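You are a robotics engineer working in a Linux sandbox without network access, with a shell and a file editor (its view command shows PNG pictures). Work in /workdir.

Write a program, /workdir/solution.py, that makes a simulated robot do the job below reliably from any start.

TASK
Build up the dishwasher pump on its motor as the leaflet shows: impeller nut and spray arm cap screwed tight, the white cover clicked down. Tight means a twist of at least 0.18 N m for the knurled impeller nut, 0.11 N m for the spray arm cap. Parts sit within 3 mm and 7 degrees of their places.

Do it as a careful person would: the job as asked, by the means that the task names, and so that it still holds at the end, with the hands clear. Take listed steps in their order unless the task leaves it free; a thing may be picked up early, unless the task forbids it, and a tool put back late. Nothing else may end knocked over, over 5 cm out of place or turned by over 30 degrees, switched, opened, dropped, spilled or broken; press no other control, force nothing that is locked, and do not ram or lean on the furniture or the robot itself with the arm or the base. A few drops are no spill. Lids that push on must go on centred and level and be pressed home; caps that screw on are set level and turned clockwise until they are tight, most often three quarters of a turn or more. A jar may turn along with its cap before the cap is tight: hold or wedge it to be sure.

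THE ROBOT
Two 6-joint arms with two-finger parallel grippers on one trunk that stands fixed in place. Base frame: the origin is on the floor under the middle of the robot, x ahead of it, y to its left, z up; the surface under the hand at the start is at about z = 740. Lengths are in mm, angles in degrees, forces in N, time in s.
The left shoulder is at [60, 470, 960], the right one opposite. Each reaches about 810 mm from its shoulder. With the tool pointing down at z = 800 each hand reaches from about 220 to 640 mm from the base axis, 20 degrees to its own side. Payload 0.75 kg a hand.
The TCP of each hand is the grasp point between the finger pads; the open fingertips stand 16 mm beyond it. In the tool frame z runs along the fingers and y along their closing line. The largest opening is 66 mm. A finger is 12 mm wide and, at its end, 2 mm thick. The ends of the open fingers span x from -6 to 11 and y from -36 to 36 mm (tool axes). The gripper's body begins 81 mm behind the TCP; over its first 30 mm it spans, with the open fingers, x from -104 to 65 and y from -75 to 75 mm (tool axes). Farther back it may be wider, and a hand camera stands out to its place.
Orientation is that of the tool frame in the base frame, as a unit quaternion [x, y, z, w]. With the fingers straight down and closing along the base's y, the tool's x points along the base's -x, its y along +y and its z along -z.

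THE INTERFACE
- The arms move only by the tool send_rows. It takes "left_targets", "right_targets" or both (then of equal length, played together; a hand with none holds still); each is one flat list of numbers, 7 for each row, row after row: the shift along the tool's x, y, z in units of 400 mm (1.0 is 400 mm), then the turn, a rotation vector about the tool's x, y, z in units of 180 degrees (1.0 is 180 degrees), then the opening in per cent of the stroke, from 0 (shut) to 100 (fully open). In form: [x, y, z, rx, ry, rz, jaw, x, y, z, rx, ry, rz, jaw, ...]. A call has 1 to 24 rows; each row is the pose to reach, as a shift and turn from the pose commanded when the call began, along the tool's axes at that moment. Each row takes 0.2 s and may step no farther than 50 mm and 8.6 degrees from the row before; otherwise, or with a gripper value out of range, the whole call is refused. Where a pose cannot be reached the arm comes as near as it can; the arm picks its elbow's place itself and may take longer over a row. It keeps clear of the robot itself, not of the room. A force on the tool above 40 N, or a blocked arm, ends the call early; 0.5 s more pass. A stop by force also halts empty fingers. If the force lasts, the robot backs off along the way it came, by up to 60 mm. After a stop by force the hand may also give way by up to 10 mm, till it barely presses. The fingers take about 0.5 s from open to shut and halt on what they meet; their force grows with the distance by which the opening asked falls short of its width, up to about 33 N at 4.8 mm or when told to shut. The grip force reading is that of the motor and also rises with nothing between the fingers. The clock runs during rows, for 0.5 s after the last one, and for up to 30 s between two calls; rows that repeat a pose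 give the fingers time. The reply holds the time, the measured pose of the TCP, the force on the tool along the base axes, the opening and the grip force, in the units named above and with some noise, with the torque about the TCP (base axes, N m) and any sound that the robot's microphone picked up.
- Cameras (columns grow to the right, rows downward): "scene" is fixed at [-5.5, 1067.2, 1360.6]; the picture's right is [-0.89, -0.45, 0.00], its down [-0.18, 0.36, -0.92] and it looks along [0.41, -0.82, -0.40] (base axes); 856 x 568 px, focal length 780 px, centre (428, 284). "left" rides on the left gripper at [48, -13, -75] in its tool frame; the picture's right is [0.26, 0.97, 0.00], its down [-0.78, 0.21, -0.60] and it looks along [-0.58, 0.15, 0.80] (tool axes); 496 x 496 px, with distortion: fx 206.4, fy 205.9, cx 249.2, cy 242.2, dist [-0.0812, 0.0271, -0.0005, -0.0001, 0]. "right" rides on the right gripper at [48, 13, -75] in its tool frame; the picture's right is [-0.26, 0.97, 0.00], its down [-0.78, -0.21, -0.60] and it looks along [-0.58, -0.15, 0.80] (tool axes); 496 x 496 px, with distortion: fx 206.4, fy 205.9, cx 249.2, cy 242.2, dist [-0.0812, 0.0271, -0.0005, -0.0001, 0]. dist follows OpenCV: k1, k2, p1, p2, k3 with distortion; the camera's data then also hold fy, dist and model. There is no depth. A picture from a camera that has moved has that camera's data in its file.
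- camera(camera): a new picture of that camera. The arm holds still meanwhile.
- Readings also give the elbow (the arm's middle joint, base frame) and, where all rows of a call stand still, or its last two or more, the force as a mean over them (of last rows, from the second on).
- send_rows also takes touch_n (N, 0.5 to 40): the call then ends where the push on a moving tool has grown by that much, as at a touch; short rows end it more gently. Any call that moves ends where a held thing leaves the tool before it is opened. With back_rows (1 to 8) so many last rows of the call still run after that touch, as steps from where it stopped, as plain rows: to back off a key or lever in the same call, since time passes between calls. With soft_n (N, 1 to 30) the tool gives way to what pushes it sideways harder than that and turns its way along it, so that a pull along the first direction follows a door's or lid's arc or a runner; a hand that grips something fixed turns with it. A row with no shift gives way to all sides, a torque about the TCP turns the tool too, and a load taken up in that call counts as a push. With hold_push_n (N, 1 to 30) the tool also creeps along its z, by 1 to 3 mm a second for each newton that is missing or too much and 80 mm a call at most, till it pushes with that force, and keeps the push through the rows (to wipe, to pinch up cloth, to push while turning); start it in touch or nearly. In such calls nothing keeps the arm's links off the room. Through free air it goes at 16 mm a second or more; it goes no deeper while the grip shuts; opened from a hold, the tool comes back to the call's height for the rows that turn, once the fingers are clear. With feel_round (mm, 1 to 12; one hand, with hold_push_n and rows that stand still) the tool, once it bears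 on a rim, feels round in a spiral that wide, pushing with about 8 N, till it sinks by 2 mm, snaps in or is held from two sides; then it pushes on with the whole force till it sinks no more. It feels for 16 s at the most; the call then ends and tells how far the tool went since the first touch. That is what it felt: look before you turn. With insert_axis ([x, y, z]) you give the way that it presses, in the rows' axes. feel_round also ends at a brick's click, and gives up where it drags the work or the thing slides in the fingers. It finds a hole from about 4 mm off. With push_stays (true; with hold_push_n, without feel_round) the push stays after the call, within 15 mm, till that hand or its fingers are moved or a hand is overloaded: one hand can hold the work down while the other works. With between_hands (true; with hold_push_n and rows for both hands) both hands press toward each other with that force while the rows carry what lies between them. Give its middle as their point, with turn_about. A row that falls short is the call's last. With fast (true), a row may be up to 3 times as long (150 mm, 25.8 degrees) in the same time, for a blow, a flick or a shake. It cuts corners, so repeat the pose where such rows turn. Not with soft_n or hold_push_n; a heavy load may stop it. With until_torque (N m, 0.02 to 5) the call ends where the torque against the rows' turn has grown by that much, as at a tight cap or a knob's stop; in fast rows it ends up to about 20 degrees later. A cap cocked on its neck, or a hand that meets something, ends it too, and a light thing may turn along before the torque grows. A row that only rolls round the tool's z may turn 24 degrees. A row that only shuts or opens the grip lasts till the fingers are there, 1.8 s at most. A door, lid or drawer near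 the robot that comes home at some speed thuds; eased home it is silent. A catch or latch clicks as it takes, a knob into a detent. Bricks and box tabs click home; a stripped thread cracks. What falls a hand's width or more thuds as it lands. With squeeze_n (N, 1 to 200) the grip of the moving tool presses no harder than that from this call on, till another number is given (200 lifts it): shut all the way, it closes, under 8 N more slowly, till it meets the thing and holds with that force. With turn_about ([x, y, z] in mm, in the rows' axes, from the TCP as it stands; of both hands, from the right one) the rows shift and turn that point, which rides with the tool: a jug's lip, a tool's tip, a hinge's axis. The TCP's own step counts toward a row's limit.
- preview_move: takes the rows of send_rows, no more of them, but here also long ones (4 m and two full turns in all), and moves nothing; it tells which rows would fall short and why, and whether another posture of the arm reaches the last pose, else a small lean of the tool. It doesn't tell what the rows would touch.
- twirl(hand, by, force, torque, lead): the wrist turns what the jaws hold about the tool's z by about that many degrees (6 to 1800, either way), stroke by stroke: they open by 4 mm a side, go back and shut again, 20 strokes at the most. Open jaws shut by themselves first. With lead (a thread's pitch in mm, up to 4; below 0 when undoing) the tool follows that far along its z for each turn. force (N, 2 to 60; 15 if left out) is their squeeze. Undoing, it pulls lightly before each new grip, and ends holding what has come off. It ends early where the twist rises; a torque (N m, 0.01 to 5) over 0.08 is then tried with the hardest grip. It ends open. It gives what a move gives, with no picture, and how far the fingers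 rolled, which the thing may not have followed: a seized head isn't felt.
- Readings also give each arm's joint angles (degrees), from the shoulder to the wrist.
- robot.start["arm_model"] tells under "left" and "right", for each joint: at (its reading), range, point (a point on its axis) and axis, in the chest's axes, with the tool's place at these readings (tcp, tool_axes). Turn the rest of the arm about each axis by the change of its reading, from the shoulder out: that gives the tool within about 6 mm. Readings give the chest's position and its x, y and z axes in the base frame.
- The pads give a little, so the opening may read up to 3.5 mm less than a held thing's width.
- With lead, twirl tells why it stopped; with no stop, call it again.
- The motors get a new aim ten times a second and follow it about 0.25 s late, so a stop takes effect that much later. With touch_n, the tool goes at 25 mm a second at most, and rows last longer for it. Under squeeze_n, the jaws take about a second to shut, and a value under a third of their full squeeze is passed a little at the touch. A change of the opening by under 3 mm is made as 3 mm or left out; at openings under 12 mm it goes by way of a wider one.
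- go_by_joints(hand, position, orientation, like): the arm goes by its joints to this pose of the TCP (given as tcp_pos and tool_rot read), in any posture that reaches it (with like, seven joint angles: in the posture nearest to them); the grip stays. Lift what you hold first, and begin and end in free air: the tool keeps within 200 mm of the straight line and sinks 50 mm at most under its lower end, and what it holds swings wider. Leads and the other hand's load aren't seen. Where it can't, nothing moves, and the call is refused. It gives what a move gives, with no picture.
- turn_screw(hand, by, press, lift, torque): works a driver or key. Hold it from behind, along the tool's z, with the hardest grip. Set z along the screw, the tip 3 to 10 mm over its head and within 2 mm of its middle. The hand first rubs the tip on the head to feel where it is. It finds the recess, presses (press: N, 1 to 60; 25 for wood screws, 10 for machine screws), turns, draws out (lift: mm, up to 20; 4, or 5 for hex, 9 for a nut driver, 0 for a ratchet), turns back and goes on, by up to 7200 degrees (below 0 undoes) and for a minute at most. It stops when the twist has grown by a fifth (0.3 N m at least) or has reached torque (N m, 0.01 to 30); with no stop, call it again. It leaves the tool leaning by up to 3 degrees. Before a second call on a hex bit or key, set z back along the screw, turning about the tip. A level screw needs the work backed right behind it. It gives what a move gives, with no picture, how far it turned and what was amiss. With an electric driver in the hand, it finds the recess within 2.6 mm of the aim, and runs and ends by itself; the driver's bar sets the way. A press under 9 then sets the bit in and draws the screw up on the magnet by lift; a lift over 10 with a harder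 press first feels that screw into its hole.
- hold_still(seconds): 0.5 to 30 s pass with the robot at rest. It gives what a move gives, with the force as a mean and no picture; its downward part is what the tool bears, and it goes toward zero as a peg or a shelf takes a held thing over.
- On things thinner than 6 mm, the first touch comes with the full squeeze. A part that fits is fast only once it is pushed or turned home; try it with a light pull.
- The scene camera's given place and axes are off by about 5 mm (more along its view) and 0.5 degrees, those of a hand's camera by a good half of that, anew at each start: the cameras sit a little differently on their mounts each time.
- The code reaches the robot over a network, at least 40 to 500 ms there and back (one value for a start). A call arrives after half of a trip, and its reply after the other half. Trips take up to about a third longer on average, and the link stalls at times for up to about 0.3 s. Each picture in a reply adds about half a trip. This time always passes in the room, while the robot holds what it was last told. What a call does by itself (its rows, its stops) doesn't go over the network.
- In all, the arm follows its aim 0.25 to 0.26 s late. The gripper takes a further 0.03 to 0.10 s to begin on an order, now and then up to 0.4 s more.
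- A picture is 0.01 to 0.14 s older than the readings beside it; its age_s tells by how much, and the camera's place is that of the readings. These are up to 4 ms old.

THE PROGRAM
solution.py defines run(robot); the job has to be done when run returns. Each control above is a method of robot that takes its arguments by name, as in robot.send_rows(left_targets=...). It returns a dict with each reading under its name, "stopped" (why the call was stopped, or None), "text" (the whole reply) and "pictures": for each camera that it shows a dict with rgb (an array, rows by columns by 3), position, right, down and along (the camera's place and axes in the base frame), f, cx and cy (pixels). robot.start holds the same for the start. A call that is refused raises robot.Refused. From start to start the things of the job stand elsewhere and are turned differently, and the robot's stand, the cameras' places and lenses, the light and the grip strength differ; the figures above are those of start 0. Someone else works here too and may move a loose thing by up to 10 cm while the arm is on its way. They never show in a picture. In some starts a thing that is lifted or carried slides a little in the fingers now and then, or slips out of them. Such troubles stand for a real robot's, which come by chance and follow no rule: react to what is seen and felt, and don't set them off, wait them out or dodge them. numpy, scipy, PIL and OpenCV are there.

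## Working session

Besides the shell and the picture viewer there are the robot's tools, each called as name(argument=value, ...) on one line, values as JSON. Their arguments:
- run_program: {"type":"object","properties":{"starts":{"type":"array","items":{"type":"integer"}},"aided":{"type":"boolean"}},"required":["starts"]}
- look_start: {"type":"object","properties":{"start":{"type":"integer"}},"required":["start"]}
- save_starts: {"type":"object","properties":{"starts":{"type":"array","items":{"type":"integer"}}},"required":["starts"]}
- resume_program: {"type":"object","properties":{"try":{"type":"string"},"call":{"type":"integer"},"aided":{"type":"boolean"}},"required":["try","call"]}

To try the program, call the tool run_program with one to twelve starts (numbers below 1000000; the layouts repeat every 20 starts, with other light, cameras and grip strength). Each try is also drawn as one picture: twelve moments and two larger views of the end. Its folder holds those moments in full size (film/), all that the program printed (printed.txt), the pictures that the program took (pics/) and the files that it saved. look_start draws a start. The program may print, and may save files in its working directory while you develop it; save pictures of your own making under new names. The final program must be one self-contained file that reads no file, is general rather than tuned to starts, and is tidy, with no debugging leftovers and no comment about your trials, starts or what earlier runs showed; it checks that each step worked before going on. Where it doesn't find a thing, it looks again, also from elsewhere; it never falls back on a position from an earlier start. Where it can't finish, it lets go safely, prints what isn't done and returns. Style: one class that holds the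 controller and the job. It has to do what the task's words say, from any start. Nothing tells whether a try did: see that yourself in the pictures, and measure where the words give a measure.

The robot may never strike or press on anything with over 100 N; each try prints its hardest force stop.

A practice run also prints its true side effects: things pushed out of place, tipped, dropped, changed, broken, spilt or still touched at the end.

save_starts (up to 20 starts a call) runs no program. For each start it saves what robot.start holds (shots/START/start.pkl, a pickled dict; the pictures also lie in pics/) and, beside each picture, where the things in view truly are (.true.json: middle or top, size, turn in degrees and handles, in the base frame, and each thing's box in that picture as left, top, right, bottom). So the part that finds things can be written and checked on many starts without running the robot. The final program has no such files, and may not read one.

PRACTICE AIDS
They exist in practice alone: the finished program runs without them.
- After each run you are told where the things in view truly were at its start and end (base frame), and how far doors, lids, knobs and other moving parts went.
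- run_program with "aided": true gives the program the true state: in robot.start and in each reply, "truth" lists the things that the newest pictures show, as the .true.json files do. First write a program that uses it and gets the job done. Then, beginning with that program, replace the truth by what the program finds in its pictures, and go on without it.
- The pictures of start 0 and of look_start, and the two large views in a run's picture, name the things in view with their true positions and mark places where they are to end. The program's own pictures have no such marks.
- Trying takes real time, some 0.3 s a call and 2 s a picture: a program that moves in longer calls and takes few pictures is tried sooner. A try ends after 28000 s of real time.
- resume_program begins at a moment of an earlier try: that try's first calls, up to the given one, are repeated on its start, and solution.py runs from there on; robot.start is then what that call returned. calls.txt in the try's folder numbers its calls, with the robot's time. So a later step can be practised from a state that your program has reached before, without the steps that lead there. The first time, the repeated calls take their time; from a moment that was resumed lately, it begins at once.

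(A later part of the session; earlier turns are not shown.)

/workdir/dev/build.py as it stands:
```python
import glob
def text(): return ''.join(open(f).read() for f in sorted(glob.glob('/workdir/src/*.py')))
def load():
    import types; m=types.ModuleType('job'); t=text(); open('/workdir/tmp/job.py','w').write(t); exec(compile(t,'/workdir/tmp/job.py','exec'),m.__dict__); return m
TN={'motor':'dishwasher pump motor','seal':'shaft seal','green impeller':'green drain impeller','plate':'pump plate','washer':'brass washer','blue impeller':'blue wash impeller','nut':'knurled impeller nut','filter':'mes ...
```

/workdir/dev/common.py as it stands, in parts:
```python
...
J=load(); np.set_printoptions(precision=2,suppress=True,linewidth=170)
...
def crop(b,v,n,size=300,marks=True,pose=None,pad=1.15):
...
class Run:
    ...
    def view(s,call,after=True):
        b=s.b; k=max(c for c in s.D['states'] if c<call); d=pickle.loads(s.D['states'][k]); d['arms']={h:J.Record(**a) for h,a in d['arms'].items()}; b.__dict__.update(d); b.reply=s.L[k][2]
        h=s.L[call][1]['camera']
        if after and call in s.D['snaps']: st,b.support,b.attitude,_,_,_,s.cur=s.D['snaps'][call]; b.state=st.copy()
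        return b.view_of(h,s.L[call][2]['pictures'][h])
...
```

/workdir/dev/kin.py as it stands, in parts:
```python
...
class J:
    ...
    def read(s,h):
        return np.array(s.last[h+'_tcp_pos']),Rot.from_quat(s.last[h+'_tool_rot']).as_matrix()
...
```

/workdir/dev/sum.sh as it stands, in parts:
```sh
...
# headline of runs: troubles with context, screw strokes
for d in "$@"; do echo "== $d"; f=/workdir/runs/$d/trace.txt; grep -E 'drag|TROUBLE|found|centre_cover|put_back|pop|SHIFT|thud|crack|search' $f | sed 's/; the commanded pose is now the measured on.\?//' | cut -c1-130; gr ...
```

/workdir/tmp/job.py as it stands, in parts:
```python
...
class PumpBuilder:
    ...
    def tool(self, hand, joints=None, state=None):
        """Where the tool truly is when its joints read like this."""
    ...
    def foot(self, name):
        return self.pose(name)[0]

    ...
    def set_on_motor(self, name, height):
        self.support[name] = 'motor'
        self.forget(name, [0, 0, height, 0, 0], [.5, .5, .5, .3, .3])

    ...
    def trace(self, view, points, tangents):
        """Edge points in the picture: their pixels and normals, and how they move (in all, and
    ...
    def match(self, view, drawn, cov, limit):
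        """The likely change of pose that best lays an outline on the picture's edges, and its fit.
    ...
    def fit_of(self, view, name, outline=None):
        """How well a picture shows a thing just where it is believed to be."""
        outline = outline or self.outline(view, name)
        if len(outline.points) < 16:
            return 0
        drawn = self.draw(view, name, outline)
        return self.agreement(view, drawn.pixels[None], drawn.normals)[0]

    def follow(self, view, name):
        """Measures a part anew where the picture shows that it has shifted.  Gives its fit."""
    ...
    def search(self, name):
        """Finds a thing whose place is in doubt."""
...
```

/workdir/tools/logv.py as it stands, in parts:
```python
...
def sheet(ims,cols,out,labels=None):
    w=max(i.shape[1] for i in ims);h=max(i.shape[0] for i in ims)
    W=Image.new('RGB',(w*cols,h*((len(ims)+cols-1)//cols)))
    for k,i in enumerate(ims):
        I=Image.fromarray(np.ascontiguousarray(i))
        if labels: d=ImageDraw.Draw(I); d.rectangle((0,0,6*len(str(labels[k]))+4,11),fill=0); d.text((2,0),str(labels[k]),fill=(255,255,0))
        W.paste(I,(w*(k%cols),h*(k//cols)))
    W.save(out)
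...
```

View /workdir/runs/052_start63/film.png

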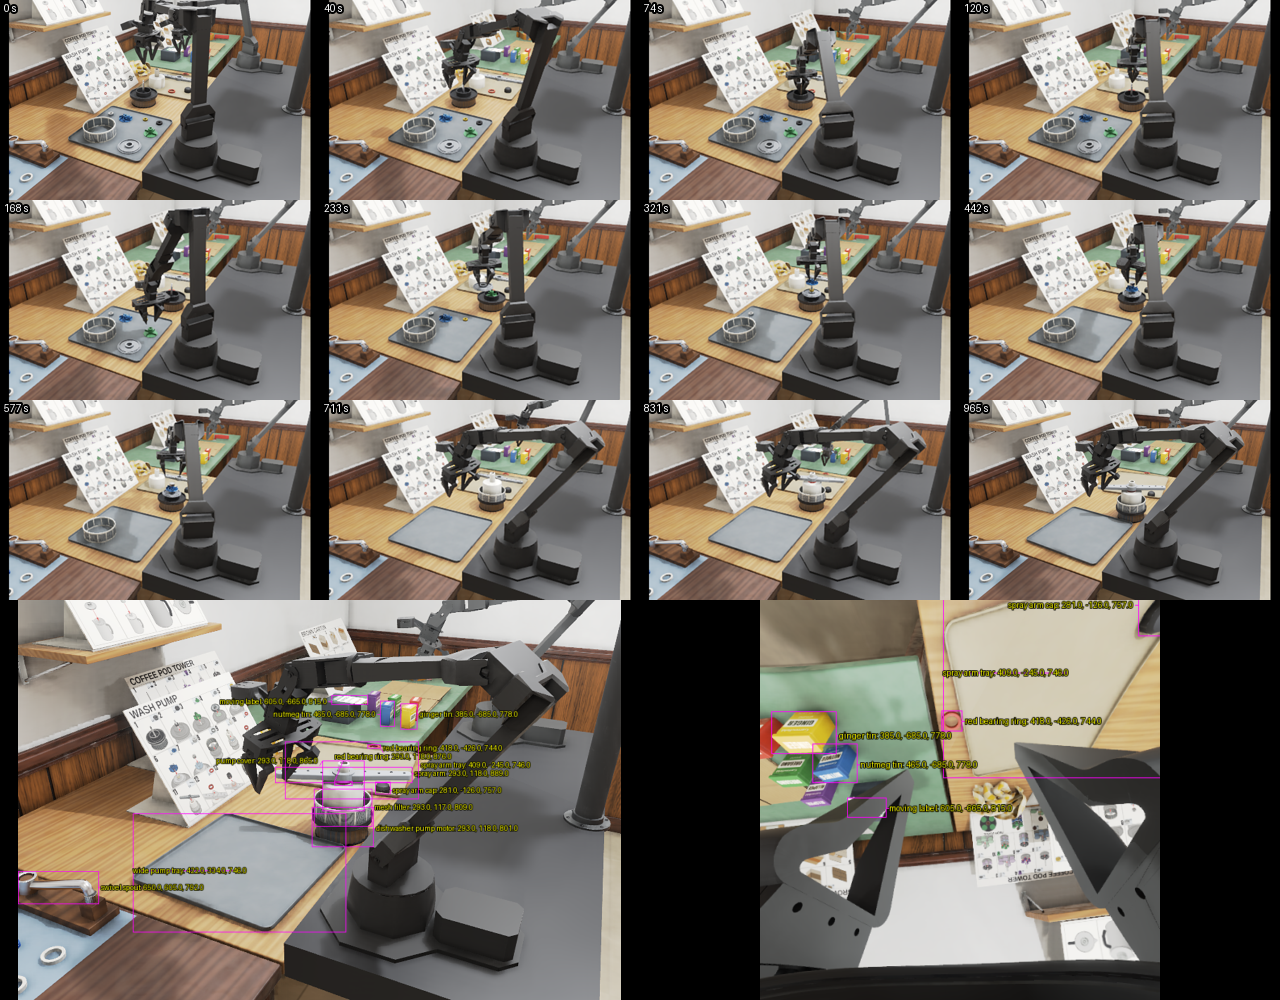

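```bash
cd /workdir && awk -F'[][]' '$2>=760' runs/052_start63/trace.txt | sed 's/; the commanded pose is now the measured on.\?//' | cut -c1-150; cat dev/tr.py dev/raw.py dev/show.py
```

```text
[760]   -0.2 0.3 140.7 t0.1 (0 -1 140 t0) .54 m.81 g66.1 Fz-1
[760] pick upper ring 0
[760] close_on right head 10 lean 8
[767]   89.0 -431.0 1.4 t0.0 (90 -431 0 t0) .72 m.00 g66.1 Fz1
[772]   89.1 -430.8 1.3 t0.1 (90 -431 0 t0) .74 m.00 g60.0 Fz1
[780]    shut 42.6 tool miss [2.6 1.1 3.2] F [-1.6, 0.1, -2.3]
[780] TROUBLE the fingers did not close on the upper ring
[788] search upper ring
[792]   87.9 -432.7 5.1 t0.2 (90 -433 0 t0) .53 m.00 g65.5 Fz-1
[792] found 87.9 -432.7 5.1 t0.2 (90 -433 0 t0)
[792] pick upper ring 1
[792] close_on right head 9 lean 8
[796]   89.0 -433.1 2.4 t0.1 (90 -433 0 t0) .69 m.00 g65.5 Fz0
[801]   89.5 -433.0 1.2 t1.0 (90 -433 0 t0) .73 m.00 g59.7 Fz2
[809]    shut 42.3 tool miss [1.2 0.8 3.1] F [0.6, 1.1, -2.5]
[812]   89.1 -435.1 34.3 t1.3 (89 -436 33 t0) .66 m.00 g43.2 Fz-5
[819]   STOP stopped (right hand): the arm was blocked (hand on something outside); the commanded pose is now the measured  []
[819] TROUBLE stopped (right hand): the arm was blocked (hand on something outside)
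[820] put_back upper ring
[840] search upper ring
[844]   86.4 -433.1 3.9 t0.3 (126 -529 0 t0) .55 m.00 g66.1 Fz-1
[844] found 86.4 -433.1 3.9 t0.3 (126 -529 0 t0)
[844] pick upper ring 2
[844] close_on right head 54 lean 8
[849]   87.5 -432.3 1.4 t0.5 (126 -529 0 t0) .73 m.00 g66.1 Fz2
[854]   87.7 -432.2 0.9 t1.1 (126 -529 0 t0) .77 m.00 g60.0 Fz1
[862]    shut 0.0 tool miss [ 4.6  1.2 11.2] F [-1.0, -1.0, 0.1]
[862] TROUBLE the fingers did not close on the upper ring
[870] search upper ring
[875]   86.2 -433.0 2.8 t0.2 (126 -529 0 t0) .53 m.00 g66.1 Fz-1
[875] found 86.2 -433.0 2.8 t0.2 (126 -529 0 t0)
[875] pick upper ring 3
[875] close_on right head -36 lean 8
[880]   87.2 -432.9 1.2 t0.5 (126 -529 0 t0) .67 m.00 g66.1 Fz1
[885]   87.1 -432.9 1.0 t0.9 (126 -529 0 t0) .70 m.00 g60.0 Fz2
[893]    shut 0.0 tool miss [ 7.2  2.8 11. ] F [0.1, 0.4, 2.1]
[893] TROUBLE the fingers did not close on the upper ring
import sys,pickle; sys.path[:0]=['/workdir/dev']
from build import TN
run,a,b=sys.argv[1],int(sys.argv[2]),int(sys.argv[3]); names=sys.argv[4].split(',')
L=pickle.load(open(f'/workdir/runs/{run}/rec.pkl','rb'))
for i in range(a,b+1):
    c,k,r=L[i]; h=k.get('hand') or k.get('camera') or ('left' if 'left_targets' in k else 'right')
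    T=[(t['centre'],t['foot_top_z'],t['tilt'],t['yaw']) for n in names for t in r.get('truth') or [] if t['name']==TN[n]]
    print(i,c[:4],r.get(h+'_tcp_pos'),r.get(h+'_contact_force'),r.get(h+'_finger_gap'),*T, 'POP' if 'pop' in r.get('text','').partition('heard')[2] else '')
from common import *
R=Run(sys.argv[1]); b=R.b; L=R.L; M={m[0]:m for m in R.D['misses']}
for i in range(int(sys.argv[2]),int(sys.argv[3])+1):
    n,k,r=L[i]
    if n=='camera': print(i,'cam'); continue
    h=k.get('hand') or ('left' if 'left_targets' in k else 'right'); b.reply=r; q=b.joints(h,*b.reading(h)); sg=-J.SIDE[h]
    d=(np.delete(k['like'],2)*[sg,1,1,sg,1,sg]-q) if 'like' in k else ''
    tr=pickle.loads(R.D['states'][i])['arms'][h]['trim'][:,1:3].ravel()
    print(i,n[:4],np.round(r[h+'_tcp_pos'],1),'F',r[h+'_contact_force'],'lead',d,'trim',tr,'miss',M[i][3].round(1) if i in M else '')
from common import *
R=Run(sys.argv[1]); ims=[]; lab=[]; raw='raw' in sys.argv
for c in [int(a) for a in sys.argv[2:] if a.isdigit()]:
    v=R.view(c); b=R.b; names=[n for n in b.support if np.linalg.norm(b.foot(n)-b.lens(v)[0])<300]
    im=overlay(b,v,[] if raw else names,2)[:860]; im=((im/255.)**.75*255).astype(np.uint8)
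    ims.append(cv2.resize(im[::-1,::-1],None,fx=.66,fy=.66,interpolation=cv2.INTER_AREA)); lab.append(c)
sheet(ims,min(3,len(ims)),'/workdir/tmp/s.png',lab)
```

```bash
cd /workdir && export OMP_NUM_THREADS=1; python3 dev/tr.py 052_start63 805 845 'motor,upper ring' | cut -c1-230; python3 - <<'E'
import pickle
L=pickle.load(open('/workdir/runs/052_start63/rec.pkl','rb'))
for i in (0,810,812,816,818,819,825,839,860,892):
    print(i,[(t['name'][:12],t['centre'],t['yaw'],t['tilt']) for t in L[i][2].get('truth') or [] if 'tray' in t['name'] or 'cap' in t['name']])
print([t for t in L[0][2]['truth'] if 'tray' in t['name']])
print(L[819][2]['text'])
E
rm -f tmp/s.png; cd dev && python3 show.py 052_start63 772 812 844 raw
```

```text
805 go_b [422.0, -409.6, 761.3] [-5.7, -0.9, 13.2] 59.4 ([331.0, 22.0, 801.0], [740.0, 863.0], 0, 64.0) ([331.0, 21.0, 876.0], [872.0, 880.0], 0, -75.0) ([421.0, -411.0, 744.0], [740.0, 748.0], 0, 164.0) 
806 go_b [422.0, -409.6, 761.3] [-2.8, -1.7, 14.7] 59.4 ([331.0, 22.0, 801.0], [740.0, 863.0], 0, 64.0) ([331.0, 21.0, 876.0], [872.0, 880.0], 0, -75.0) ([421.0, -411.0, 744.0], [740.0, 748.0], 0, 164.0) 
807 go_b [422.0, -409.6, 761.3] [-3.1, -0.7, 14.5] 59.4 ([331.0, 22.0, 801.0], [740.0, 863.0], 0, 64.0) ([331.0, 21.0, 876.0], [872.0, 880.0], 0, -75.0) ([421.0, -411.0, 744.0], [740.0, 748.0], 0, 164.0) 
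808 go_b [422.0, -409.6, 761.3] [-2.9, -0.3, 7.8] 59.7 ([331.0, 22.0, 801.0], [740.0, 863.0], 0, 64.0) ([331.0, 21.0, 876.0], [872.0, 880.0], 0, -75.0) ([421.0, -411.0, 744.0], [740.0, 748.0], 0, 164.0) 
809 send [422.3, -408.9, 761.6] [0.6, 1.1, -2.5] 42.3 ([331.0, 22.0, 801.0], [740.0, 863.0], 0, 64.0) ([331.0, 21.0, 876.0], [872.0, 880.0], 0, -75.0) ([421.0, -413.0, 744.0], [740.0, 748.0], 0, 165.0) 
810 go_b [422.5, -409.5, 777.1] [-0.3, -0.3, -5.0] 42.9 ([331.0, 22.0, 801.0], [740.0, 863.0], 0, 64.0) ([331.0, 21.0, 876.0], [872.0, 880.0], 0, -75.0) ([421.0, -413.0, 760.0], [756.0, 764.0], 0, 166.0) 
811 go_b [422.2, -409.7, 794.4] [2.8, 0.0, -5.1] 43.2 ([331.0, 22.0, 801.0], [740.0, 863.0], 0, 64.0) ([331.0, 21.0, 876.0], [872.0, 880.0], 0, -75.0) ([421.0, -414.0, 777.0], [773.0, 781.0], 0, 166.0) 
812 came None None None ([331.0, 22.0, 801.0], [740.0, 863.0], 0, 64.0) ([331.0, 21.0, 876.0], [872.0, 880.0], 0, -75.0) ([420.0, -414.0, 777.0], [773.0, 781.0], 0, 166.0) 
813 go_b [422.2, -410.7, 834.9] [0.5, 0.6, -3.3] 44.4 ([331.0, 22.0, 801.0], [740.0, 863.0], 0, 64.0) ([331.0, 21.0, 876.0], [872.0, 880.0], 0, -75.0) ([420.0, -415.0, 818.0], [813.0, 822.0], 1, 168.0) 
814 go_b [422.5, -412.0, 877.2] [-0.7, -2.1, -4.9] 45.5 ([331.0, 22.0, 801.0], [740.0, 863.0], 0, 64.0) ([331.0, 21.0, 876.0], [872.0, 880.0], 0, -75.0) ([420.0, -416.0, 860.0], [856.0, 864.0], 1, 169.0) 
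815 go_b [422.4, -411.9, 918.5] [0.8, 0.3, -4.6] 46.7 ([331.0, 22.0, 801.0], [740.0, 863.0], 0, 64.0) ([331.0, 21.0, 876.0], [872.0, 880.0], 0, -75.0) ([419.0, -417.0, 902.0], [897.0, 906.0], 1, 171.0) 
816 go_b [422.4, -413.0, 960.4] [1.5, 0.7, -4.0] 48.1 ([331.0, 22.0, 801.0], [740.0, 863.0], 0, 64.0) ([331.0, 21.0, 876.0], [872.0, 880.0], 0, -75.0) ([418.0, -418.0, 944.0], [939.0, 949.0], 2, 172.0) 
817 go_b [402.3, -308.7, 958.9] [-0.4, -3.5, -1.3] 47.8 ([331.0, 22.0, 801.0], [740.0, 863.0], 0, 64.0) ([331.0, 21.0, 876.0], [872.0, 880.0], 0, -75.0) ([399.0, -314.0, 943.0], [938.0, 947.0], 1, -175.0) 
818 go_b [415.2, -238.6, 981.2] [6.8, -25.8, 19.3] 48.4 ([318.0, 57.0, 801.0], [740.0, 863.0], 0, 65.0) ([318.0, 57.0, 876.0], [872.0, 880.0], 0, -73.0) ([413.0, -245.0, 967.0], [960.0, 974.0], 6, -167.0) 
819 go_b [426.6, -196.5, 966.4] [2.8, 1.4, -2.0] 48.1 ([293.0, 118.0, 801.0], [740.0, 863.0], 0, 73.0) ([293.0, 118.0, 876.0], [872.0, 880.0], 0, -65.0) ([424.0, -204.0, 951.0], [946.0, 957.0], 4, -162.0) 
820 go_b [427.8, -200.8, 966.3] [-0.7, -3.1, -1.8] 47.8 ([293.0, 118.0, 801.0], [740.0, 863.0], 0, 73.0) ([293.0, 118.0, 876.0], [872.0, 880.0], 0, -65.0) ([425.0, -208.0, 951.0], [946.0, 957.0], 3, -163.0) 
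821 go_b [425.7, -304.5, 962.6] [4.2, 1.4, -1.7] 48.1 ([293.0, 118.0, 801.0], [740.0, 863.0], 0, 73.0) ([293.0, 118.0, 876.0], [872.0, 880.0], 0, -65.0) ([422.0, -311.0, 947.0], [941.0, 953.0], 4, -174.0) 
822 go_b [422.6, -409.9, 959.4] [3.8, 1.4, -1.5] 48.1 ([293.0, 118.0, 801.0], [740.0, 863.0], 0, 73.0) ([293.0, 118.0, 876.0], [872.0, 880.0], 0, -65.0) ([418.0, -415.0, 944.0], [938.0, 950.0], 5, 174.0) 
823 go_b [422.3, -410.5, 872.3] [1.3, 0.3, -1.0] 44.7 ([293.0, 118.0, 801.0], [740.0, 863.0], 0, 73.0) ([293.0, 118.0, 876.0], [872.0, 880.0], 0, -65.0) ([418.0, -415.0, 854.0], [848.0, 860.0], 4, 175.0) 
824 go_b [421.6, -406.5, 789.7] [0.6, -0.8, -1.1] 41.8 ([293.0, 118.0, 801.0], [740.0, 863.0], 0, 73.0) ([293.0, 118.0, 876.0], [872.0, 880.0], 0, -65.0) ([417.0, -411.0, 770.0], [763.0, 777.0], 6, 175.0) 
825 go_b [421.5, -407.5, 780.7] [1.5, 0.8, -1.0] 41.5 ([293.0, 118.0, 801.0], [740.0, 863.0], 0, 73.0) ([293.0, 118.0, 876.0], [872.0, 880.0], 0, -65.0) ([418.0, -412.0, 761.0], [754.0, 768.0], 6, 175.0) 
826 go_b [421.1, -407.5, 778.6] [-2.4, -1.0, 0.1] 41.2 ([293.0, 118.0, 801.0], [740.0, 863.0], 0, 73.0) ([293.0, 118.0, 876.0], [872.0, 880.0], 0, -65.0) ([417.0, -412.0, 759.0], [752.0, 766.0], 6, 175.0) 
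827 go_b [422.7, -407.0, 775.4] [-1.4, 0.1, -1.9] 41.2 ([293.0, 118.0, 801.0], [740.0, 863.0], 0, 73.0) ([293.0, 118.0, 876.0], [872.0, 880.0], 0, -65.0) ([419.0, -411.0, 756.0], [749.0, 763.0], 6, 175.0) 
828 go_b [422.5, -407.1, 772.7] [1.3, 0.8, -0.8] 41.2 ([293.0, 118.0, 801.0], [740.0, 863.0], 0, 73.0) ([293.0, 118.0, 876.0], [872.0, 880.0], 0, -65.0) ([419.0, -411.0, 753.0], [746.0, 760.0], 6, 175.0) 
829 go_b [422.4, -406.7, 769.5] [-1.3, -0.7, -0.9] 41.2 ([293.0, 118.0, 801.0], [740.0, 863.0], 0, 73.0) ([293.0, 118.0, 876.0], [872.0, 880.0], 0, -65.0) ([418.0, -411.0, 750.0], [743.0, 757.0], 7, 175.0) 
830 go_b [421.7, -406.7, 766.5] [-1.6, 1.1, -0.9] 41.2 ([293.0, 118.0, 801.0], [740.0, 863.0], 0, 73.0) ([293.0, 118.0, 876.0], [872.0, 880.0], 0, -65.0) ([418.0, -411.0, 747.0], [739.0, 754.0], 7, 175.0) 
831 go_b [422.3, -407.1, 765.5] [-3.0, -1.2, 6.2] 40.9 ([293.0, 118.0, 801.0], [740.0, 863.0], 0, 73.0) ([293.0, 118.0, 876.0], [872.0, 880.0], 0, -65.0) ([418.0, -411.0, 746.0], [739.0, 752.0], 6, 175.0) 
832 go_b [422.8, -407.0, 765.2] [-6.4, -2.7, 12.6] 41.2 ([293.0, 118.0, 801.0], [740.0, 863.0], 0, 73.0) ([293.0, 118.0, 876.0], [872.0, 880.0], 0, -65.0) ([419.0, -411.0, 746.0], [739.0, 752.0], 6, 175.0) 
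833 go_b [423.3, -406.5, 765.2] [-1.6, -0.1, 5.7] 40.9 ([293.0, 118.0, 801.0], [740.0, 863.0], 0, 73.0) ([293.0, 118.0, 876.0], [872.0, 880.0], 0, -65.0) ([419.0, -411.0, 746.0], [740.0, 752.0], 6, 175.0) 
834 send [423.2, -405.7, 765.6] [-0.5, 0.2, -0.1] 53.9 ([293.0, 118.0, 801.0], [740.0, 863.0], 0, 73.0) ([293.0, 118.0, 876.0], [872.0, 880.0], 0, -65.0) ([419.0, -411.0, 744.0], [740.0, 748.0], 0, 175.0) 
835 go_b [423.6, -405.1, 774.5] [0.0, -0.4, -2.1] 53.9 ([293.0, 118.0, 801.0], [740.0, 863.0], 0, 73.0) ([293.0, 118.0, 876.0], [872.0, 880.0], 0, -65.0) ([419.0, -411.0, 744.0], [740.0, 748.0], 0, 175.0) 
836 go_b [425.2, -405.4, 787.4] [-0.5, 0.3, -2.1] 53.9 ([293.0, 118.0, 801.0], [740.0, 863.0], 0, 73.0) ([293.0, 118.0, 876.0], [872.0, 880.0], 0, -65.0) ([419.0, -411.0, 744.0], [740.0, 748.0], 0, 175.0) 
837 go_b [425.7, -406.1, 830.4] [-0.9, -0.5, -2.1] 53.9 ([293.0, 118.0, 801.0], [740.0, 863.0], 0, 73.0) ([293.0, 118.0, 876.0], [872.0, 880.0], 0, -65.0) ([419.0, -411.0, 744.0], [740.0, 748.0], 0, 175.0) 
838 go_b [425.2, -406.5, 872.1] [-0.3, 0.2, -2.9] 53.9 ([293.0, 118.0, 801.0], [740.0, 863.0], 0, 73.0) ([293.0, 118.0, 876.0], [872.0, 880.0], 0, -65.0) ([419.0, -411.0, 744.0], [740.0, 748.0], 0, 175.0) 
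839 go_b [425.4, -406.2, 913.8] [0.5, -0.6, -2.0] 53.9 ([293.0, 118.0, 801.0], [740.0, 863.0], 0, 73.0) ([293.0, 118.0, 876.0], [872.0, 880.0], 0, -65.0) ([419.0, -411.0, 744.0], [740.0, 748.0], 0, 175.0) 
840 go_b [425.5, -408.0, 956.6] [-0.1, 0.4, -2.1] 53.9 ([293.0, 118.0, 801.0], [740.0, 863.0], 0, 73.0) ([293.0, 118.0, 876.0], [872.0, 880.0], 0, -65.0) ([419.0, -411.0, 744.0], [740.0, 748.0], 0, 175.0) 
841 go_b [425.3, -407.3, 957.4] [1.0, 0.3, 0.7] 53.9 ([293.0, 118.0, 801.0], [740.0, 863.0], 0, 73.0) ([293.0, 118.0, 876.0], [872.0, 880.0], 0, -65.0) ([419.0, -411.0, 744.0], [740.0, 748.0], 0, 175.0) 
842 send [425.5, -407.2, 957.3] [2.1, 1.1, 0.1] 66.1 ([293.0, 118.0, 801.0], [740.0, 863.0], 0, 73.0) ([293.0, 118.0, 876.0], [872.0, 880.0], 0, -65.0) ([419.0, -411.0, 744.0], [740.0, 748.0], 0, 175.0) 
843 go_b [420.7, -413.1, 979.6] [-3.1, 0.4, -1.2] 66.1 ([293.0, 118.0, 801.0], [740.0, 863.0], 0, 73.0) ([293.0, 118.0, 876.0], [872.0, 880.0], 0, -65.0) ([419.0, -411.0, 744.0], [740.0, 748.0], 0, 175.0) 
844 came None None None ([293.0, 118.0, 801.0], [740.0, 863.0], 0, 73.0) ([293.0, 118.0, 876.0], [872.0, 880.0], 0, -65.0) ([419.0, -411.0, 744.0], [740.0, 748.0], 0, 175.0) 
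845 go_b [419.3, -412.3, 967.9] [3.2, 1.1, -0.1] 66.1 ([293.0, 118.0, 801.0], [740.0, 863.0], 0, 73.0) ([293.0, 118.0, 876.0], [872.0, 880.0], 0, -65.0) ([419.0, -411.0, 744.0], [740.0, 748.0], 0, 175.0) 
0 [('spray arm ca', [315.0, -167.0, 757.0], -90.0, 0), ('spray arm tr', [425.0, -227.0, 746.0], -90.0, 0), ('wide pump tr', [425.0, 322.0, 746.0], -90.0, 0)]
810 [('spray arm ca', [315.0, -175.0, 762.0], -88.0, 3), ('spray arm tr', [427.0, -234.0, 754.0], -88.0, 3), ('wide pump tr', [425.0, 322.0, 746.0], -90.0, 0)]
812 [('spray arm ca', [312.0, -177.0, 768.0], -88.0, 6), ('spray arm tr', [425.0, -234.0, 763.0], -88.0, 6), ('wide pump tr', [425.0, 322.0, 746.0], -90.0, 0)]
816 [('spray arm ca', [290.0, -173.0, 768.0], -86.0, 39), ('spray arm tr', [413.0, -271.0, 846.0], -82.0, 39), ('wide pump tr', [425.0, 322.0, 746.0], -90.0, 0)]
818 [('spray arm ca', [217.0, -77.0, 769.0], -65.0, 45), ('spray arm tr', [362.0, -118.0, 858.0], -62.0, 45), ('wide pump tr', [425.0, 322.0, 746.0], -90.0, 0)]
819 [('spray arm ca', [215.0, -32.0, 768.0], -61.0, 41), ('spray arm tr', [364.0, -72.0, 852.0], -60.0, 41), ('wide pump tr', [422.0, 334.0, 746.0], -93.0, 0)]
825 [('spray arm ca', [275.0, -113.0, 759.0], -84.0, 3), ('spray arm tr', [405.0, -232.0, 756.0], -81.0, 3), ('wide pump tr', [422.0, 334.0, 746.0], -93.0, 0)]
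839 [('spray arm ca', [275.0, -112.0, 757.0], -84.0, 0), ('spray arm tr', [405.0, -229.0, 746.0], -81.0, 0), ('wide pump tr', [422.0, 334.0, 746.0], -93.0, 0)]
860 [('spray arm ca', [279.0, -112.0, 757.0], -84.0, 0), ('spray arm tr', [410.0, -228.0, 746.0], -80.0, 0), ('wide pump tr', [422.0, 334.0, 746.0], -93.0, 0)]
892 [('spray arm ca', [284.0, -113.0, 757.0], -83.0, 0), ('spray arm tr', [416.0, -228.0, 746.0], -80.0, 0)]
[{'name': 'spray arm tray', 'centre': [425.0, -227.0, 746.0], 'size': [320.0, 330.0, 12.0], 'yaw': -90.0, 'tilt': 0, 'foot_top_z': [740.0, 752.0]}, {'name': 'wide pump tray', 'centre': [425.0, 322.0, 746.0], 'size': [320.0, 330.0, 12.0], 'yaw': -90.0, 'tilt': 0, 'foot_top_z': [740.0, 752.0]}]
clock: 871.2
left_tcp_pos: [295.1, 416.8, 1001.0]
left_tool_rot: [0.096, 0.98, -0.039, 0.172]
left_contact_force: [-0.2, -0.5, 0.5]
left_wrist_torque: [0.02, 0.01, 0.01]
left_finger_gap: 66.1
left_grasp_force: 0.0
left_joint angles: [10.6, -34.9, 0.0, 134.9, 3.1, 60.0, -1.7]
left_elbow: [-60.9, 493.0, 1240.2]
right_tcp_pos: [426.6, -196.5, 966.4]
right_tool_rot: [-0.304, 0.949, -0.017, 0.079]
right_contact_force: [2.8, 1.4, -2.0]
right_wrist_torque: [-0.12, 0.02, -0.14]
right_finger_gap: 48.1
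right_grasp_force: 19.9
right_joint angles: [38.9, 15.6, 0.0, 87.7, -5.5, 69.0, 5.0]
right_elbow: [168.0, -382.9, 1232.9]
chest position: [-0.0, 0.0, 959.8]
chest axes: [[1.0, 0.0003, -0.0001], [-0.0003, 1.0, 0.0001], [0.0001, -0.0001, 1.0]]
stops so far: 1
stopped (right hand): the arm was blocked (hand on something outside); the commanded pose is now the measured one
```

View /workdir/tmp/s.png

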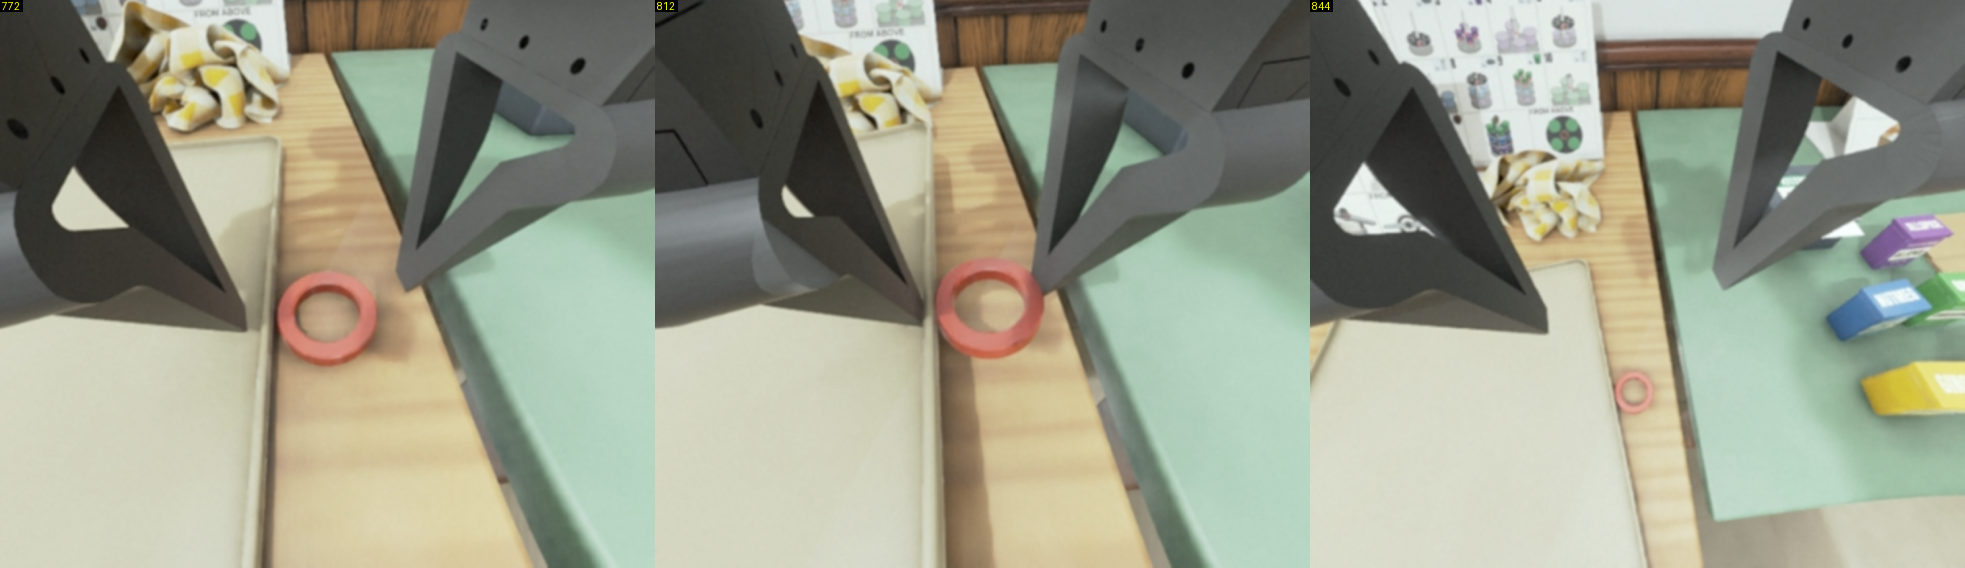

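```bash
cd /workdir && ls shots | tr '\n' ' '; ls shots/3 shots/3/pics; cat dev/common.py dev/t14.py; python3 - <<'E'
import json,glob,numpy as np
for s in range(20):
    T={}
    for f in sorted(glob.glob(f'/workdir/shots/{s}/pics/*.true.json')):
        d=json.load(open(f)); d=d if isinstance(d,list) else d.get('things',d)
        for t in d: T[(t['name'],tuple(t['centre']))]=t
    trays=[t for t in T.values() if t['name'] in('spray arm tray','wide pump tray')]
    o=[]
    for t in T.values():
        if t['name'] in('shaft seal','green drain impeller','pump plate','brass washer','blue wash impeller','knurled impeller nut','mesh filter','pump cover','red bearing ring','spray arm cap'):
            best=None
            for tr in trays:
                a=np.radians(tr['yaw']); R=np.array([[np.cos(a),np.sin(a)],[-np.sin(a),np.cos(a)]]); p=R@(np.array(t['centre'][:2])-tr['centre'][:2]); d=(np.array(tr['size'][:2])/2-abs(p)); k=d.argmin()
                if best is None or d[k]>best[0]: best=(d[k],k)
            g=best[0]-t['size'][0]/2
            if g<22: o.append(f"{t['name'].split()[-1]} {g:.0f}{'yx'[best[1]]}")
    print(s,[(t['centre'][:2],t['yaw'],t['size'][:2]) for t in trays],o)
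E
```

```text
0 1 10 11 12 13 14 15 16 17 18 19 2 3 4 5 6 7 8 9 shots/3:
pics
start.pkl

shots/3/pics:
000_left.json
000_left.png
000_left.true.json
000_right.json
000_right.png
000_right.true.json
000_scene.json
000_scene.png
000_scene.true.json
import sys; sys.path[:0]=['/workdir/dev','/workdir/tools']
from build import *; from logv import *; import time, types, cv2
J=load(); np.set_printoptions(precision=2,suppress=True,linewidth=170)
def survey(s):
    P=rec(f'017_start{s}'); S=pickle.load(open(f'/workdir/runs/017_start{s}/rec.pkl','rb'))[0][2]
    b=J.PumpBuilder(types.SimpleNamespace(start=S)); V=[]; T={}
    for p in P:
        b.reply=p['last']; V.append(b.view_of(p['hand'],p))
        for t in p['truth'] or []: T[(t['name'],tuple(t['centre']))]=t
    for h in J.HANDS: b.calibrate_mount([v for v in V if v.hand==h][:3])
    G={n:[np.r_[t['centre'][:2],t['foot_top_z'][0],t['yaw']] for t in T.values() if t['name']==TN[n]] for n in TN}
    return b,V,G
def overlay(b,v,names,scale=2,poses=None):
    im=cv2.resize(np.clip(v.image,0,255).astype(np.uint8),None,fx=scale,fy=scale,interpolation=cv2.INTER_CUBIC)
    for n in names:
        o=b.outline(v,n)
        if len(o.points):
            for u in b.draw(v,n,o).pixels: cv2.circle(im,tuple((((u+.5)*scale-.5)*16).astype(int)),12,(255,0,255),-1,cv2.LINE_AA,4)
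    return im
def crop(b,v,n,size=300,marks=True,pose=None,pad=1.15):
    o=b.outline(v,n)
    if len(o.points)<3: return np.zeros((size,size,3),np.uint8)
    uv=b.draw(v,n,o).pixels; lo=uv.min(0);hi=uv.max(0);c=(lo+hi)/2;s=max(hi-lo)/2*pad+5; k=size/(2*s); org=c-s
    M=np.array([[1/k,0,org[0]-.5+.5/k],[0,1/k,org[1]-.5+.5/k]])
    im=cv2.warpAffine(np.clip(v.image,0,255).astype(np.uint8),M,(size,size),flags=cv2.INTER_CUBIC|cv2.WARP_INVERSE_MAP)
    if J.SHAPES[n].colour=='black': im=((im/255.)**.6*255).astype(np.uint8)
    if marks:
        for u in uv: cv2.circle(im,tuple((((u-org+.5)*k-.5)*16).astype(int)),14,(255,0,255),-1,cv2.LINE_AA,4)
    return im[::-1,::-1]
class Run:
    def __init__(s,run):
        s.L=pickle.load(open(f'/workdir/runs/{run}/rec.pkl','rb')); s.D=pickle.load(open(f'/workdir/runs/{run}/dbg.pkl','rb'))
        s.b=J.PumpBuilder.__new__(J.PumpBuilder)
    def view(s,call,after=True):
        b=s.b; k=max(c for c in s.D['states'] if c<call); d=pickle.loads(s.D['states'][k]); d['arms']={h:J.Record(**a) for h,a in d['arms'].items()}; b.__dict__.update(d); b.reply=s.L[k][2]
        h=s.L[call][1]['camera']
        if after and call in s.D['snaps']: st,b.support,b.attitude,_,_,_,s.cur=s.D['snaps'][call]; b.state=st.copy()
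        return b.view_of(h,s.L[call][2]['pictures'][h])
    def truth(s,call,n): return [t for t in s.L[call][2].get('truth') or [] if t['name']==TN[n]]
from common import *
def resurvey(run,verbose=()):
    L=pickle.load(open(f'/workdir/runs/{run}/rec.pkl','rb')); b=J.PumpBuilder(types.SimpleNamespace(start=L[0][2])); V={h:[] for h in J.HANDS}; last=None
    for c,k,r in L[1:]:
        if c=='camera':
            h=k['camera']; b.reply=last; V[h].append(b.view_of(h,r['pictures'][h]))
            if len(V['left'])==4: break
        else: last=r
    for h in reversed(J.HANDS):
        views=V[h]; b.calibrate_mount(views)
        names=[n for n in J.PARTS if J.PARTS[n].hand==h]+['motor']*('motor' not in b.support)
        for n in sorted(names,key=lambda n:(J.SHAPES[n].colour in('pale','black'),-J.radius_of(n))):
            if n in verbose:
                keep=b.state.copy(),b.cov.copy(),dict(b.support)
                for i,v in enumerate(views):
                    for p in b.candidates(v,n)[:4]:
                        b.lay(n,p,40); o=b.outline(v,n)
                        if len(o.points)>=12: print(i,p,'share %.2f'%o.share,b.colour_fits(v,n),'fit %.2f'%b.match(v,b.draw(v,n,o),np.diag([1,1,1,0,0,0]),2)[1])
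                b.state,b.cov,b.support=keep
            if not b.find(n,views): print(run,'MISSING',n)
        for v in views: b.measure(v)
    return b,V
if __name__=='__main__':
    b,V=resurvey(sys.argv[1],sys.argv[2:])
    h=J.PARTS[sys.argv[2]].hand if len(sys.argv)>2 and sys.argv[2] in J.PARTS else 'right'
    sheet([np.clip(v.image,0,255).astype(np.uint8)[::-1,::-1] for v in V[h]],4,'/workdir/tmp/s.png',list(range(4)))
0 [([525.0, 222.0], -90.0, [320.0, 330.0]), ([530.0, -349.0], -89.0, [320.0, 330.0])] ['filter 12y']
1 [([521.0, -236.0], -97.0, [320.0, 330.0]), ([525.0, 322.0], -90.0, [320.0, 330.0])] []
2 [([408.0, 264.0], -96.0, [320.0, 330.0]), ([417.0, -290.0], -87.0, [320.0, 330.0])] ['plate 5x']
3 [([425.0, -227.0], -90.0, [320.0, 330.0]), ([425.0, 322.0], -90.0, [320.0, 330.0])] ['impeller 19x', 'ring -42y']
4 [([532.0, 386.0], -90.0, [320.0, 330.0]), ([526.0, -185.0], -88.0, [320.0, 330.0])] ['plate 7y', 'filter 2x']
5 [([480.0, 231.0], -90.0, [320.0, 330.0]), ([459.0, -349.0], -91.0, [320.0, 330.0])] ['plate 11y', 'filter 14x']
6 [([411.0, -239.0], -87.0, [320.0, 330.0]), ([433.0, 336.0], -90.0, [320.0, 330.0])] ['plate 11x', 'filter 12y']
7 [([418.0, -241.0], -92.0, [320.0, 330.0]), ([440.0, 289.0], -89.0, [320.0, 330.0])] ['plate 9y', 'filter 9x']
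8 [([401.0, -266.0], -91.0, [320.0, 330.0]), ([439.0, 291.0], -92.0, [320.0, 330.0])] ['plate 10y']
9 [([481.0, 180.0], -90.0, [320.0, 330.0]), ([468.0, -392.0], -88.0, [320.0, 330.0])] ['plate 19x', 'filter 16y']
10 [([491.0, 225.0], -90.0, [320.0, 330.0])] ['ring -305y', 'ring -380y', 'cover -373y', 'cap -343y']
11 [([479.0, -396.0], -90.0, [320.0, 330.0]), ([477.0, 166.0], -90.0, [320.0, 330.0])] ['plate 6x']
12 [([482.0, 232.0], -89.0, [320.0, 330.0])] ['impeller 18x', 'filter 6x', 'ring -327y', 'ring -423y', 'cover -393y', 'cap -365y']
13 [([525.0, -327.0], -90.0, [320.0, 330.0]), ([537.0, 239.0], -91.0, [320.0, 330.0])] ['plate 14y']
14 [([453.0, -248.0], -88.0, [320.0, 330.0]), ([484.0, 337.0], -89.0, [320.0, 330.0])] []
15 [([414.0, 306.0], -91.0, [320.0, 330.0]), ([400.0, -226.0], -88.0, [320.0, 330.0])] ['plate 13y']
16 [([470.0, -230.0], -91.0, [320.0, 330.0]), ([475.0, 322.0], -90.0, [320.0, 330.0])] ['plate 12x']
17 [([411.0, -279.0], -86.0, [320.0, 330.0]), ([429.0, 266.0], -89.0, [320.0, 330.0])] ['plate 3y']
18 [([457.0, -373.0], -91.0, [320.0, 330.0]), ([475.0, 172.0], -90.0, [320.0, 330.0])] ['plate 18y', 'filter 4x', 'ring -48y']
19 [([473.0, -224.0], -88.0, [320.0, 330.0]), ([475.0, 322.0], -90.0, [320.0, 330.0])] ['impeller 6x', 'plate 8x', 'filter 14y', 'ring 20x']
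```

```bash
cd /workdir && awk -F'[][]' '$2>=75 && $2<=150' runs/052_start63/trace.txt | sed 's/; the commanded pose is now the measured on.\?//' | cut -c1-130; python3 - <<'E'
import glob,re,collections
G=collections.defaultdict(list)
for f in sorted(glob.glob('/workdir/runs/0[45]*/trace.txt')):
    cur=None
    for l in open(f):
        m=re.match(r'\[\d+\] pick (.*) \d',l)
        if m: cur=m.group(1)
        m=re.search(r'shut ([\d.]+)',l)
        if m and cur: G[cur].append(float(m.group(1))); cur=None
for k,v in G.items(): print(k,sorted(v))
E
```

```text
[79]   334.5 23.7 0.0 t0.1 (333 22 0 t0) .76 m.76 g65.8 Fz-0
[79] pick seal 0
[79] close_on left head -46 lean 8
[83]   -23.2 184.8 3.1 t0.0 (-23 185 4 t0) .75 m.63 g65.8 Fz1
[88]   -23.1 184.7 3.0 t0.0 (-23 185 4 t0) .74 m.61 g47.8 Fz1
[92]    shut 25.8 tool miss [ 0.5 -1.   0.1] F [0.4, -0.8, -1.1]
[95]   -22.7 183.5 37.8 t0.0 (-23 184 39 t2) .60 m.00 g25.8 Fz-2
[101]   -0.7 -0.9 133.9 t0.5 (-2 0 135 t2) .50 m.78 g25.8 Fz-1 SHIFT[ 0.   0.2 -8.6]0.07>0.54
[103]   -0.6 0.8 132.1 t0.3 (-2 2 134 t2) .47 m.78 g25.5 Fz0 ->132
[105]   -0.3 1.3 124.3 t0.3 (-2 2 126 t2) .47 m.77 g25.5 Fz2 ->126
[107]   -0.6 0.6 124.5 t0.2 (-2 2 126 t2) .49 m.77 g25.5 Fz-2 ->126
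[109]   0.1 0.6 119.7 t0.2 (-2 2 122 t2) .52 m.78 g25.5 Fz1 ->121
[110]   STOP stopped (left hand): the held thing left the tool []
[110] TROUBLE stopped (left hand): the held thing left the tool
[115] search seal
[119]   -0.3 0.2 51.6 t8.3 (0 0 46 t0) .61 m.77 g66.1 Fz0 ->116 SHIFT[-0.3  0.3  2.6]0.42>0.60
[119] found -0.3 0.2 51.6 t8.3 (0 0 46 t0)
[119] pick seal 1
[119] close_on left head -58 lean 8
[122]   0.3 -0.2 49.4 t16.5 (0 0 46 t0) .60 m.72 g66.1 Fz1
[127]   0.5 -0.4 47.6 t17.2 (0 0 46 t0) .35 m.68 g48.4 Fz2
[135]    shut 26.7 tool miss [ 2.2 -2.8  3.8] F [-0.3, -0.8, 0.3]
[137]   STOP stopped (left hand): the held thing left the tool []
[137] TROUBLE stopped (left hand): the held thing left the tool
[143] search seal
[147]   0.0 0.0 48.0 t0.0 (0 0 46 t0) .42 m.77 g65.8 Fz-0
[147] found 0.0 0.0 48.0 t0.0 (0 0 46 t0)
[147] pick green impeller 0
[147] close_on left head -35 lean 8
seal [25.7, 25.7, 25.8, 25.8, 25.8, 26.0, 26.2, 26.3, 26.4, 26.7]
green impeller [18.6, 18.7, 18.8, 18.9, 18.9, 18.9, 19.0, 19.0, 19.1]
plate [32.4, 32.5, 32.5, 32.8, 32.8, 32.9, 32.9, 32.9, 33.0]
washer [20.5, 20.6, 20.7, 20.7, 20.8, 20.8, 20.8, 21.0, 21.0, 21.1]
blue impeller [17.8, 17.9, 17.9, 17.9, 18.0, 18.0, 18.0, 18.1, 18.1]
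nut [24.8, 24.9, 25.0, 25.0, 25.0, 25.0, 25.0, 25.1, 25.2]
filter [1.8, 2.1, 2.2, 2.3, 2.4, 2.5, 2.5, 2.6, 2.7, 2.7]
cover [24.6, 24.8, 24.8, 24.8, 24.8, 24.8, 25.0, 25.0, 25.0, 25.0]
lower ring [37.7, 38.0, 38.0, 38.0, 38.1, 38.2, 38.2, 38.8, 39.0, 39.0, 39.1, 39.2]
spray arm [49.1, 49.2, 49.3, 49.3, 49.3, 49.3, 49.4, 49.4, 49.4, 49.6]
upper ring [0.0, 0.0, 38.0, 38.1, 38.4, 38.6, 38.9, 38.9, 39.0, 39.0, 39.1, 42.3, 42.6]
cap [38.0, 38.1, 38.1, 38.2, 38.7, 38.9, 38.9, 39.0, 39.0]
```

```bash
cd /workdir && export OMP_NUM_THREADS=1; for r in runs/04[07]*/ runs/05[02]*/; do grep -B1 'pick green impeller 0' $r/trace.txt | head -1 | cut -c1-120; done; cd dev; cat > t15.py <<'E'
from common import *
R=Run(sys.argv[1]); n=sys.argv[2]; ims=[]
for c in map(int,sys.argv[3:]):
    v=R.view(c); b=R.b; out=[]
    for h in np.arange(J.PARTS[n].seat-1,J.PARTS[n].seat+8):
        b.set_on_motor(n,h); out.append('%d:%.2f'%(h,b.fit_of(v,n)))
    print(c,*out); b.set_on_motor(n,J.PARTS[n].seat); ims+=[crop(b,v,n,marks=False,pad=1.6),crop(b,v,n,pad=1.6)]
sheet(ims,4,'/workdir/tmp/s.png',list(range(len(ims))))
E
rm -f ../tmp/s.png; python3 t15.py 052_start63 seal 119 147
```

```text
[138]   0.4 -0.4 46.5 t0.1 (0 0 46 t0) .57 m.74 g65.5 Fz-2
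[129]   -0.3 -0.3 46.1 t0.1 (-1 0 46 t0) .54 m.77 g65.9 Fz-1
[125]   0.2 -0.3 46.4 t0.1 (1 0 46 t0) .57 m.76 g65.8 Fz0
[133]   -0.0 -0.8 46.2 t0.1 (0 0 46 t0) .54 m.77 g66.0 Fz1
[133]   0.1 -0.6 46.4 t0.1 (0 0 46 t0) .56 m.74 g65.6 Fz0
[118]   -0.3 -0.2 46.1 t0.1 (0 0 46 t0) .55 m.74 g65.5 Fz0
[147] found 0.0 0.0 48.0 t0.0 (0 0 46 t0)
[126]   0.2 -0.5 46.3 t0.1 (0 0 46 t0) .54 m.74 g65.5 Fz1
[120]   -0.2 -0.6 46.1 t0.1 (1 0 46 t0) .47 m.73 g65.7 Fz0
119 45:0.34 46:0.42 47:0.41 48:0.41 49:0.43 50:0.40 51:0.39 52:0.37 53:0.34
147 45:0.29 46:0.40 47:0.42 48:0.42 49:0.41 50:0.40 51:0.38 52:0.36 53:0.32
```

View /workdir/tmp/s.png

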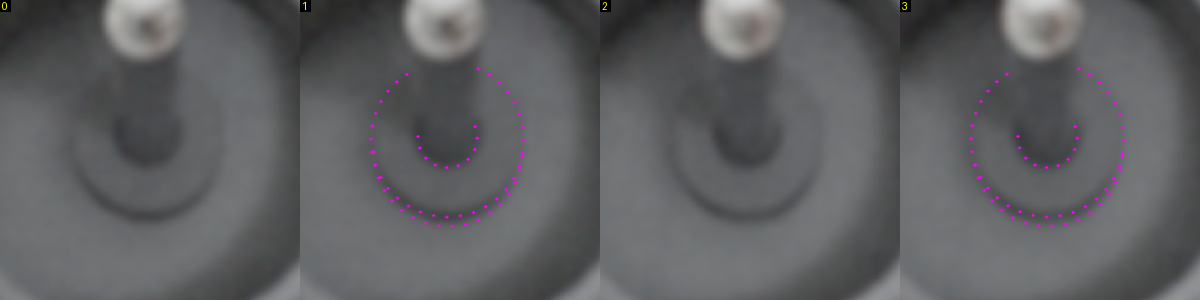

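```bash
cd /workdir/dev && export OMP_NUM_THREADS=1; cat > t16.py <<'E'
from common import *
import re,collections,glob
O=collections.defaultdict(lambda:[[],[]]); N=list(J.PARTS)
for run in sys.argv[1:]:
    R=Run(run); T=open(f'/workdir/runs/{run}/trace.txt').read()
    C={}
    for m in re.finditer(r'\[(\d+)\] pick (.*) \d',T): C.setdefault(m.group(2),int(m.group(1)))
    for i,n in enumerate(N):
        if n not in C: continue
        cams=[c for c in range(C[n]+1) if R.L[c][0]=='camera']
        c=cams[-1]
        for k,(name,present) in enumerate([(n,0)]+[(N[i-1],1)]*(i>0)):
            v=R.view(c); b=R.b
            if np.hypot(*(b.tool(v.hand)[0]-b.foot('motor'))[:2])>80: continue
            def fit(h): b.set_on_motor(name,h); return b.fit_of(v,name)
            p=J.PARTS[name]; s=fit(p.seat); h=max(np.arange(p.seat,p.mouth+6),key=fit); fit(h); best=b.follow(v,name)
            O[name][present].append('%02d/%02d'%(100*max(s,0),100*max(best,0)))
for n in N: print(n,'\n  absent',*O[n][0],'\n  present',*O[n][1])
E
python3 t16.py 050_start44 050_start51 052_start62 052_start63 052_start65 052_start66 047_start13
```

```text
seal 
  absent 00/07 00/11 04/16 02/17 05/10 05/17 00/09 
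  present 36/43 46/54 49/49 40/42 45/53 38/43 49/57
green impeller 
  absent 30/30 24/35 22/22 27/29 25/38 20/23 28/39 
  present 56/58 55/58 51/52 58/60 53/63 52/54 43/58
plate 
  absent 20/29 20/29 16/26 20/28 19/26 17/26 21/29 
  present 56/80 65/81 63/80 58/81 45/79 63/75 51/80
washer 
  absent 35/55 31/46 31/61 26/47 38/56 42/69 37/73 
  present 66/66 61/62 62/62 66/66 63/63 54/59 62/62
blue impeller 
  absent 23/24 20/27 17/22 19/24 23/23 20/20 18/24 
  present 48/49 47/47 50/51 47/51 44/48 43/48 50/50
nut 
  absent 12/16 07/07 16/16 17/19 07/14 13/18 05/05 
  present 59/59 44/46 53/53 59/59 56/56 46/61 38/55
filter 
  absent 16/27 21/32 21/32 19/28 17/31 21/28 13/32 
  present 60/82 48/75 45/75 75/75 71/82 47/74 35/79
cover 
  absent 17/21 18/18 26/26 20/20 14/15 24/24 16/17 
  present 44/52 37/52 33/55 38/52 14/45 17/45 43/59
lower ring 
  absent 16/20 13/23 13/22 14/20 10/39 00/11 18/24 
  present 56/56 63/63 67/67 67/67 41/65 64/64 55/66
spray arm 
  absent 17/21 19/26 19/29 25/28 17/23 22/25 20/26 
  present 32/48 46/46 54/54 48/48 34/40 47/47 42/42
upper ring 
  absent 17/22 26/35 32/39 28/29 19/28 31/35 30/36 
  present 53/64 66/66 65/65 45/66 68/68 62/62
cap 
  absent 14/30 18/44 26/44 13/47 13/39 13/44 
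  present
```

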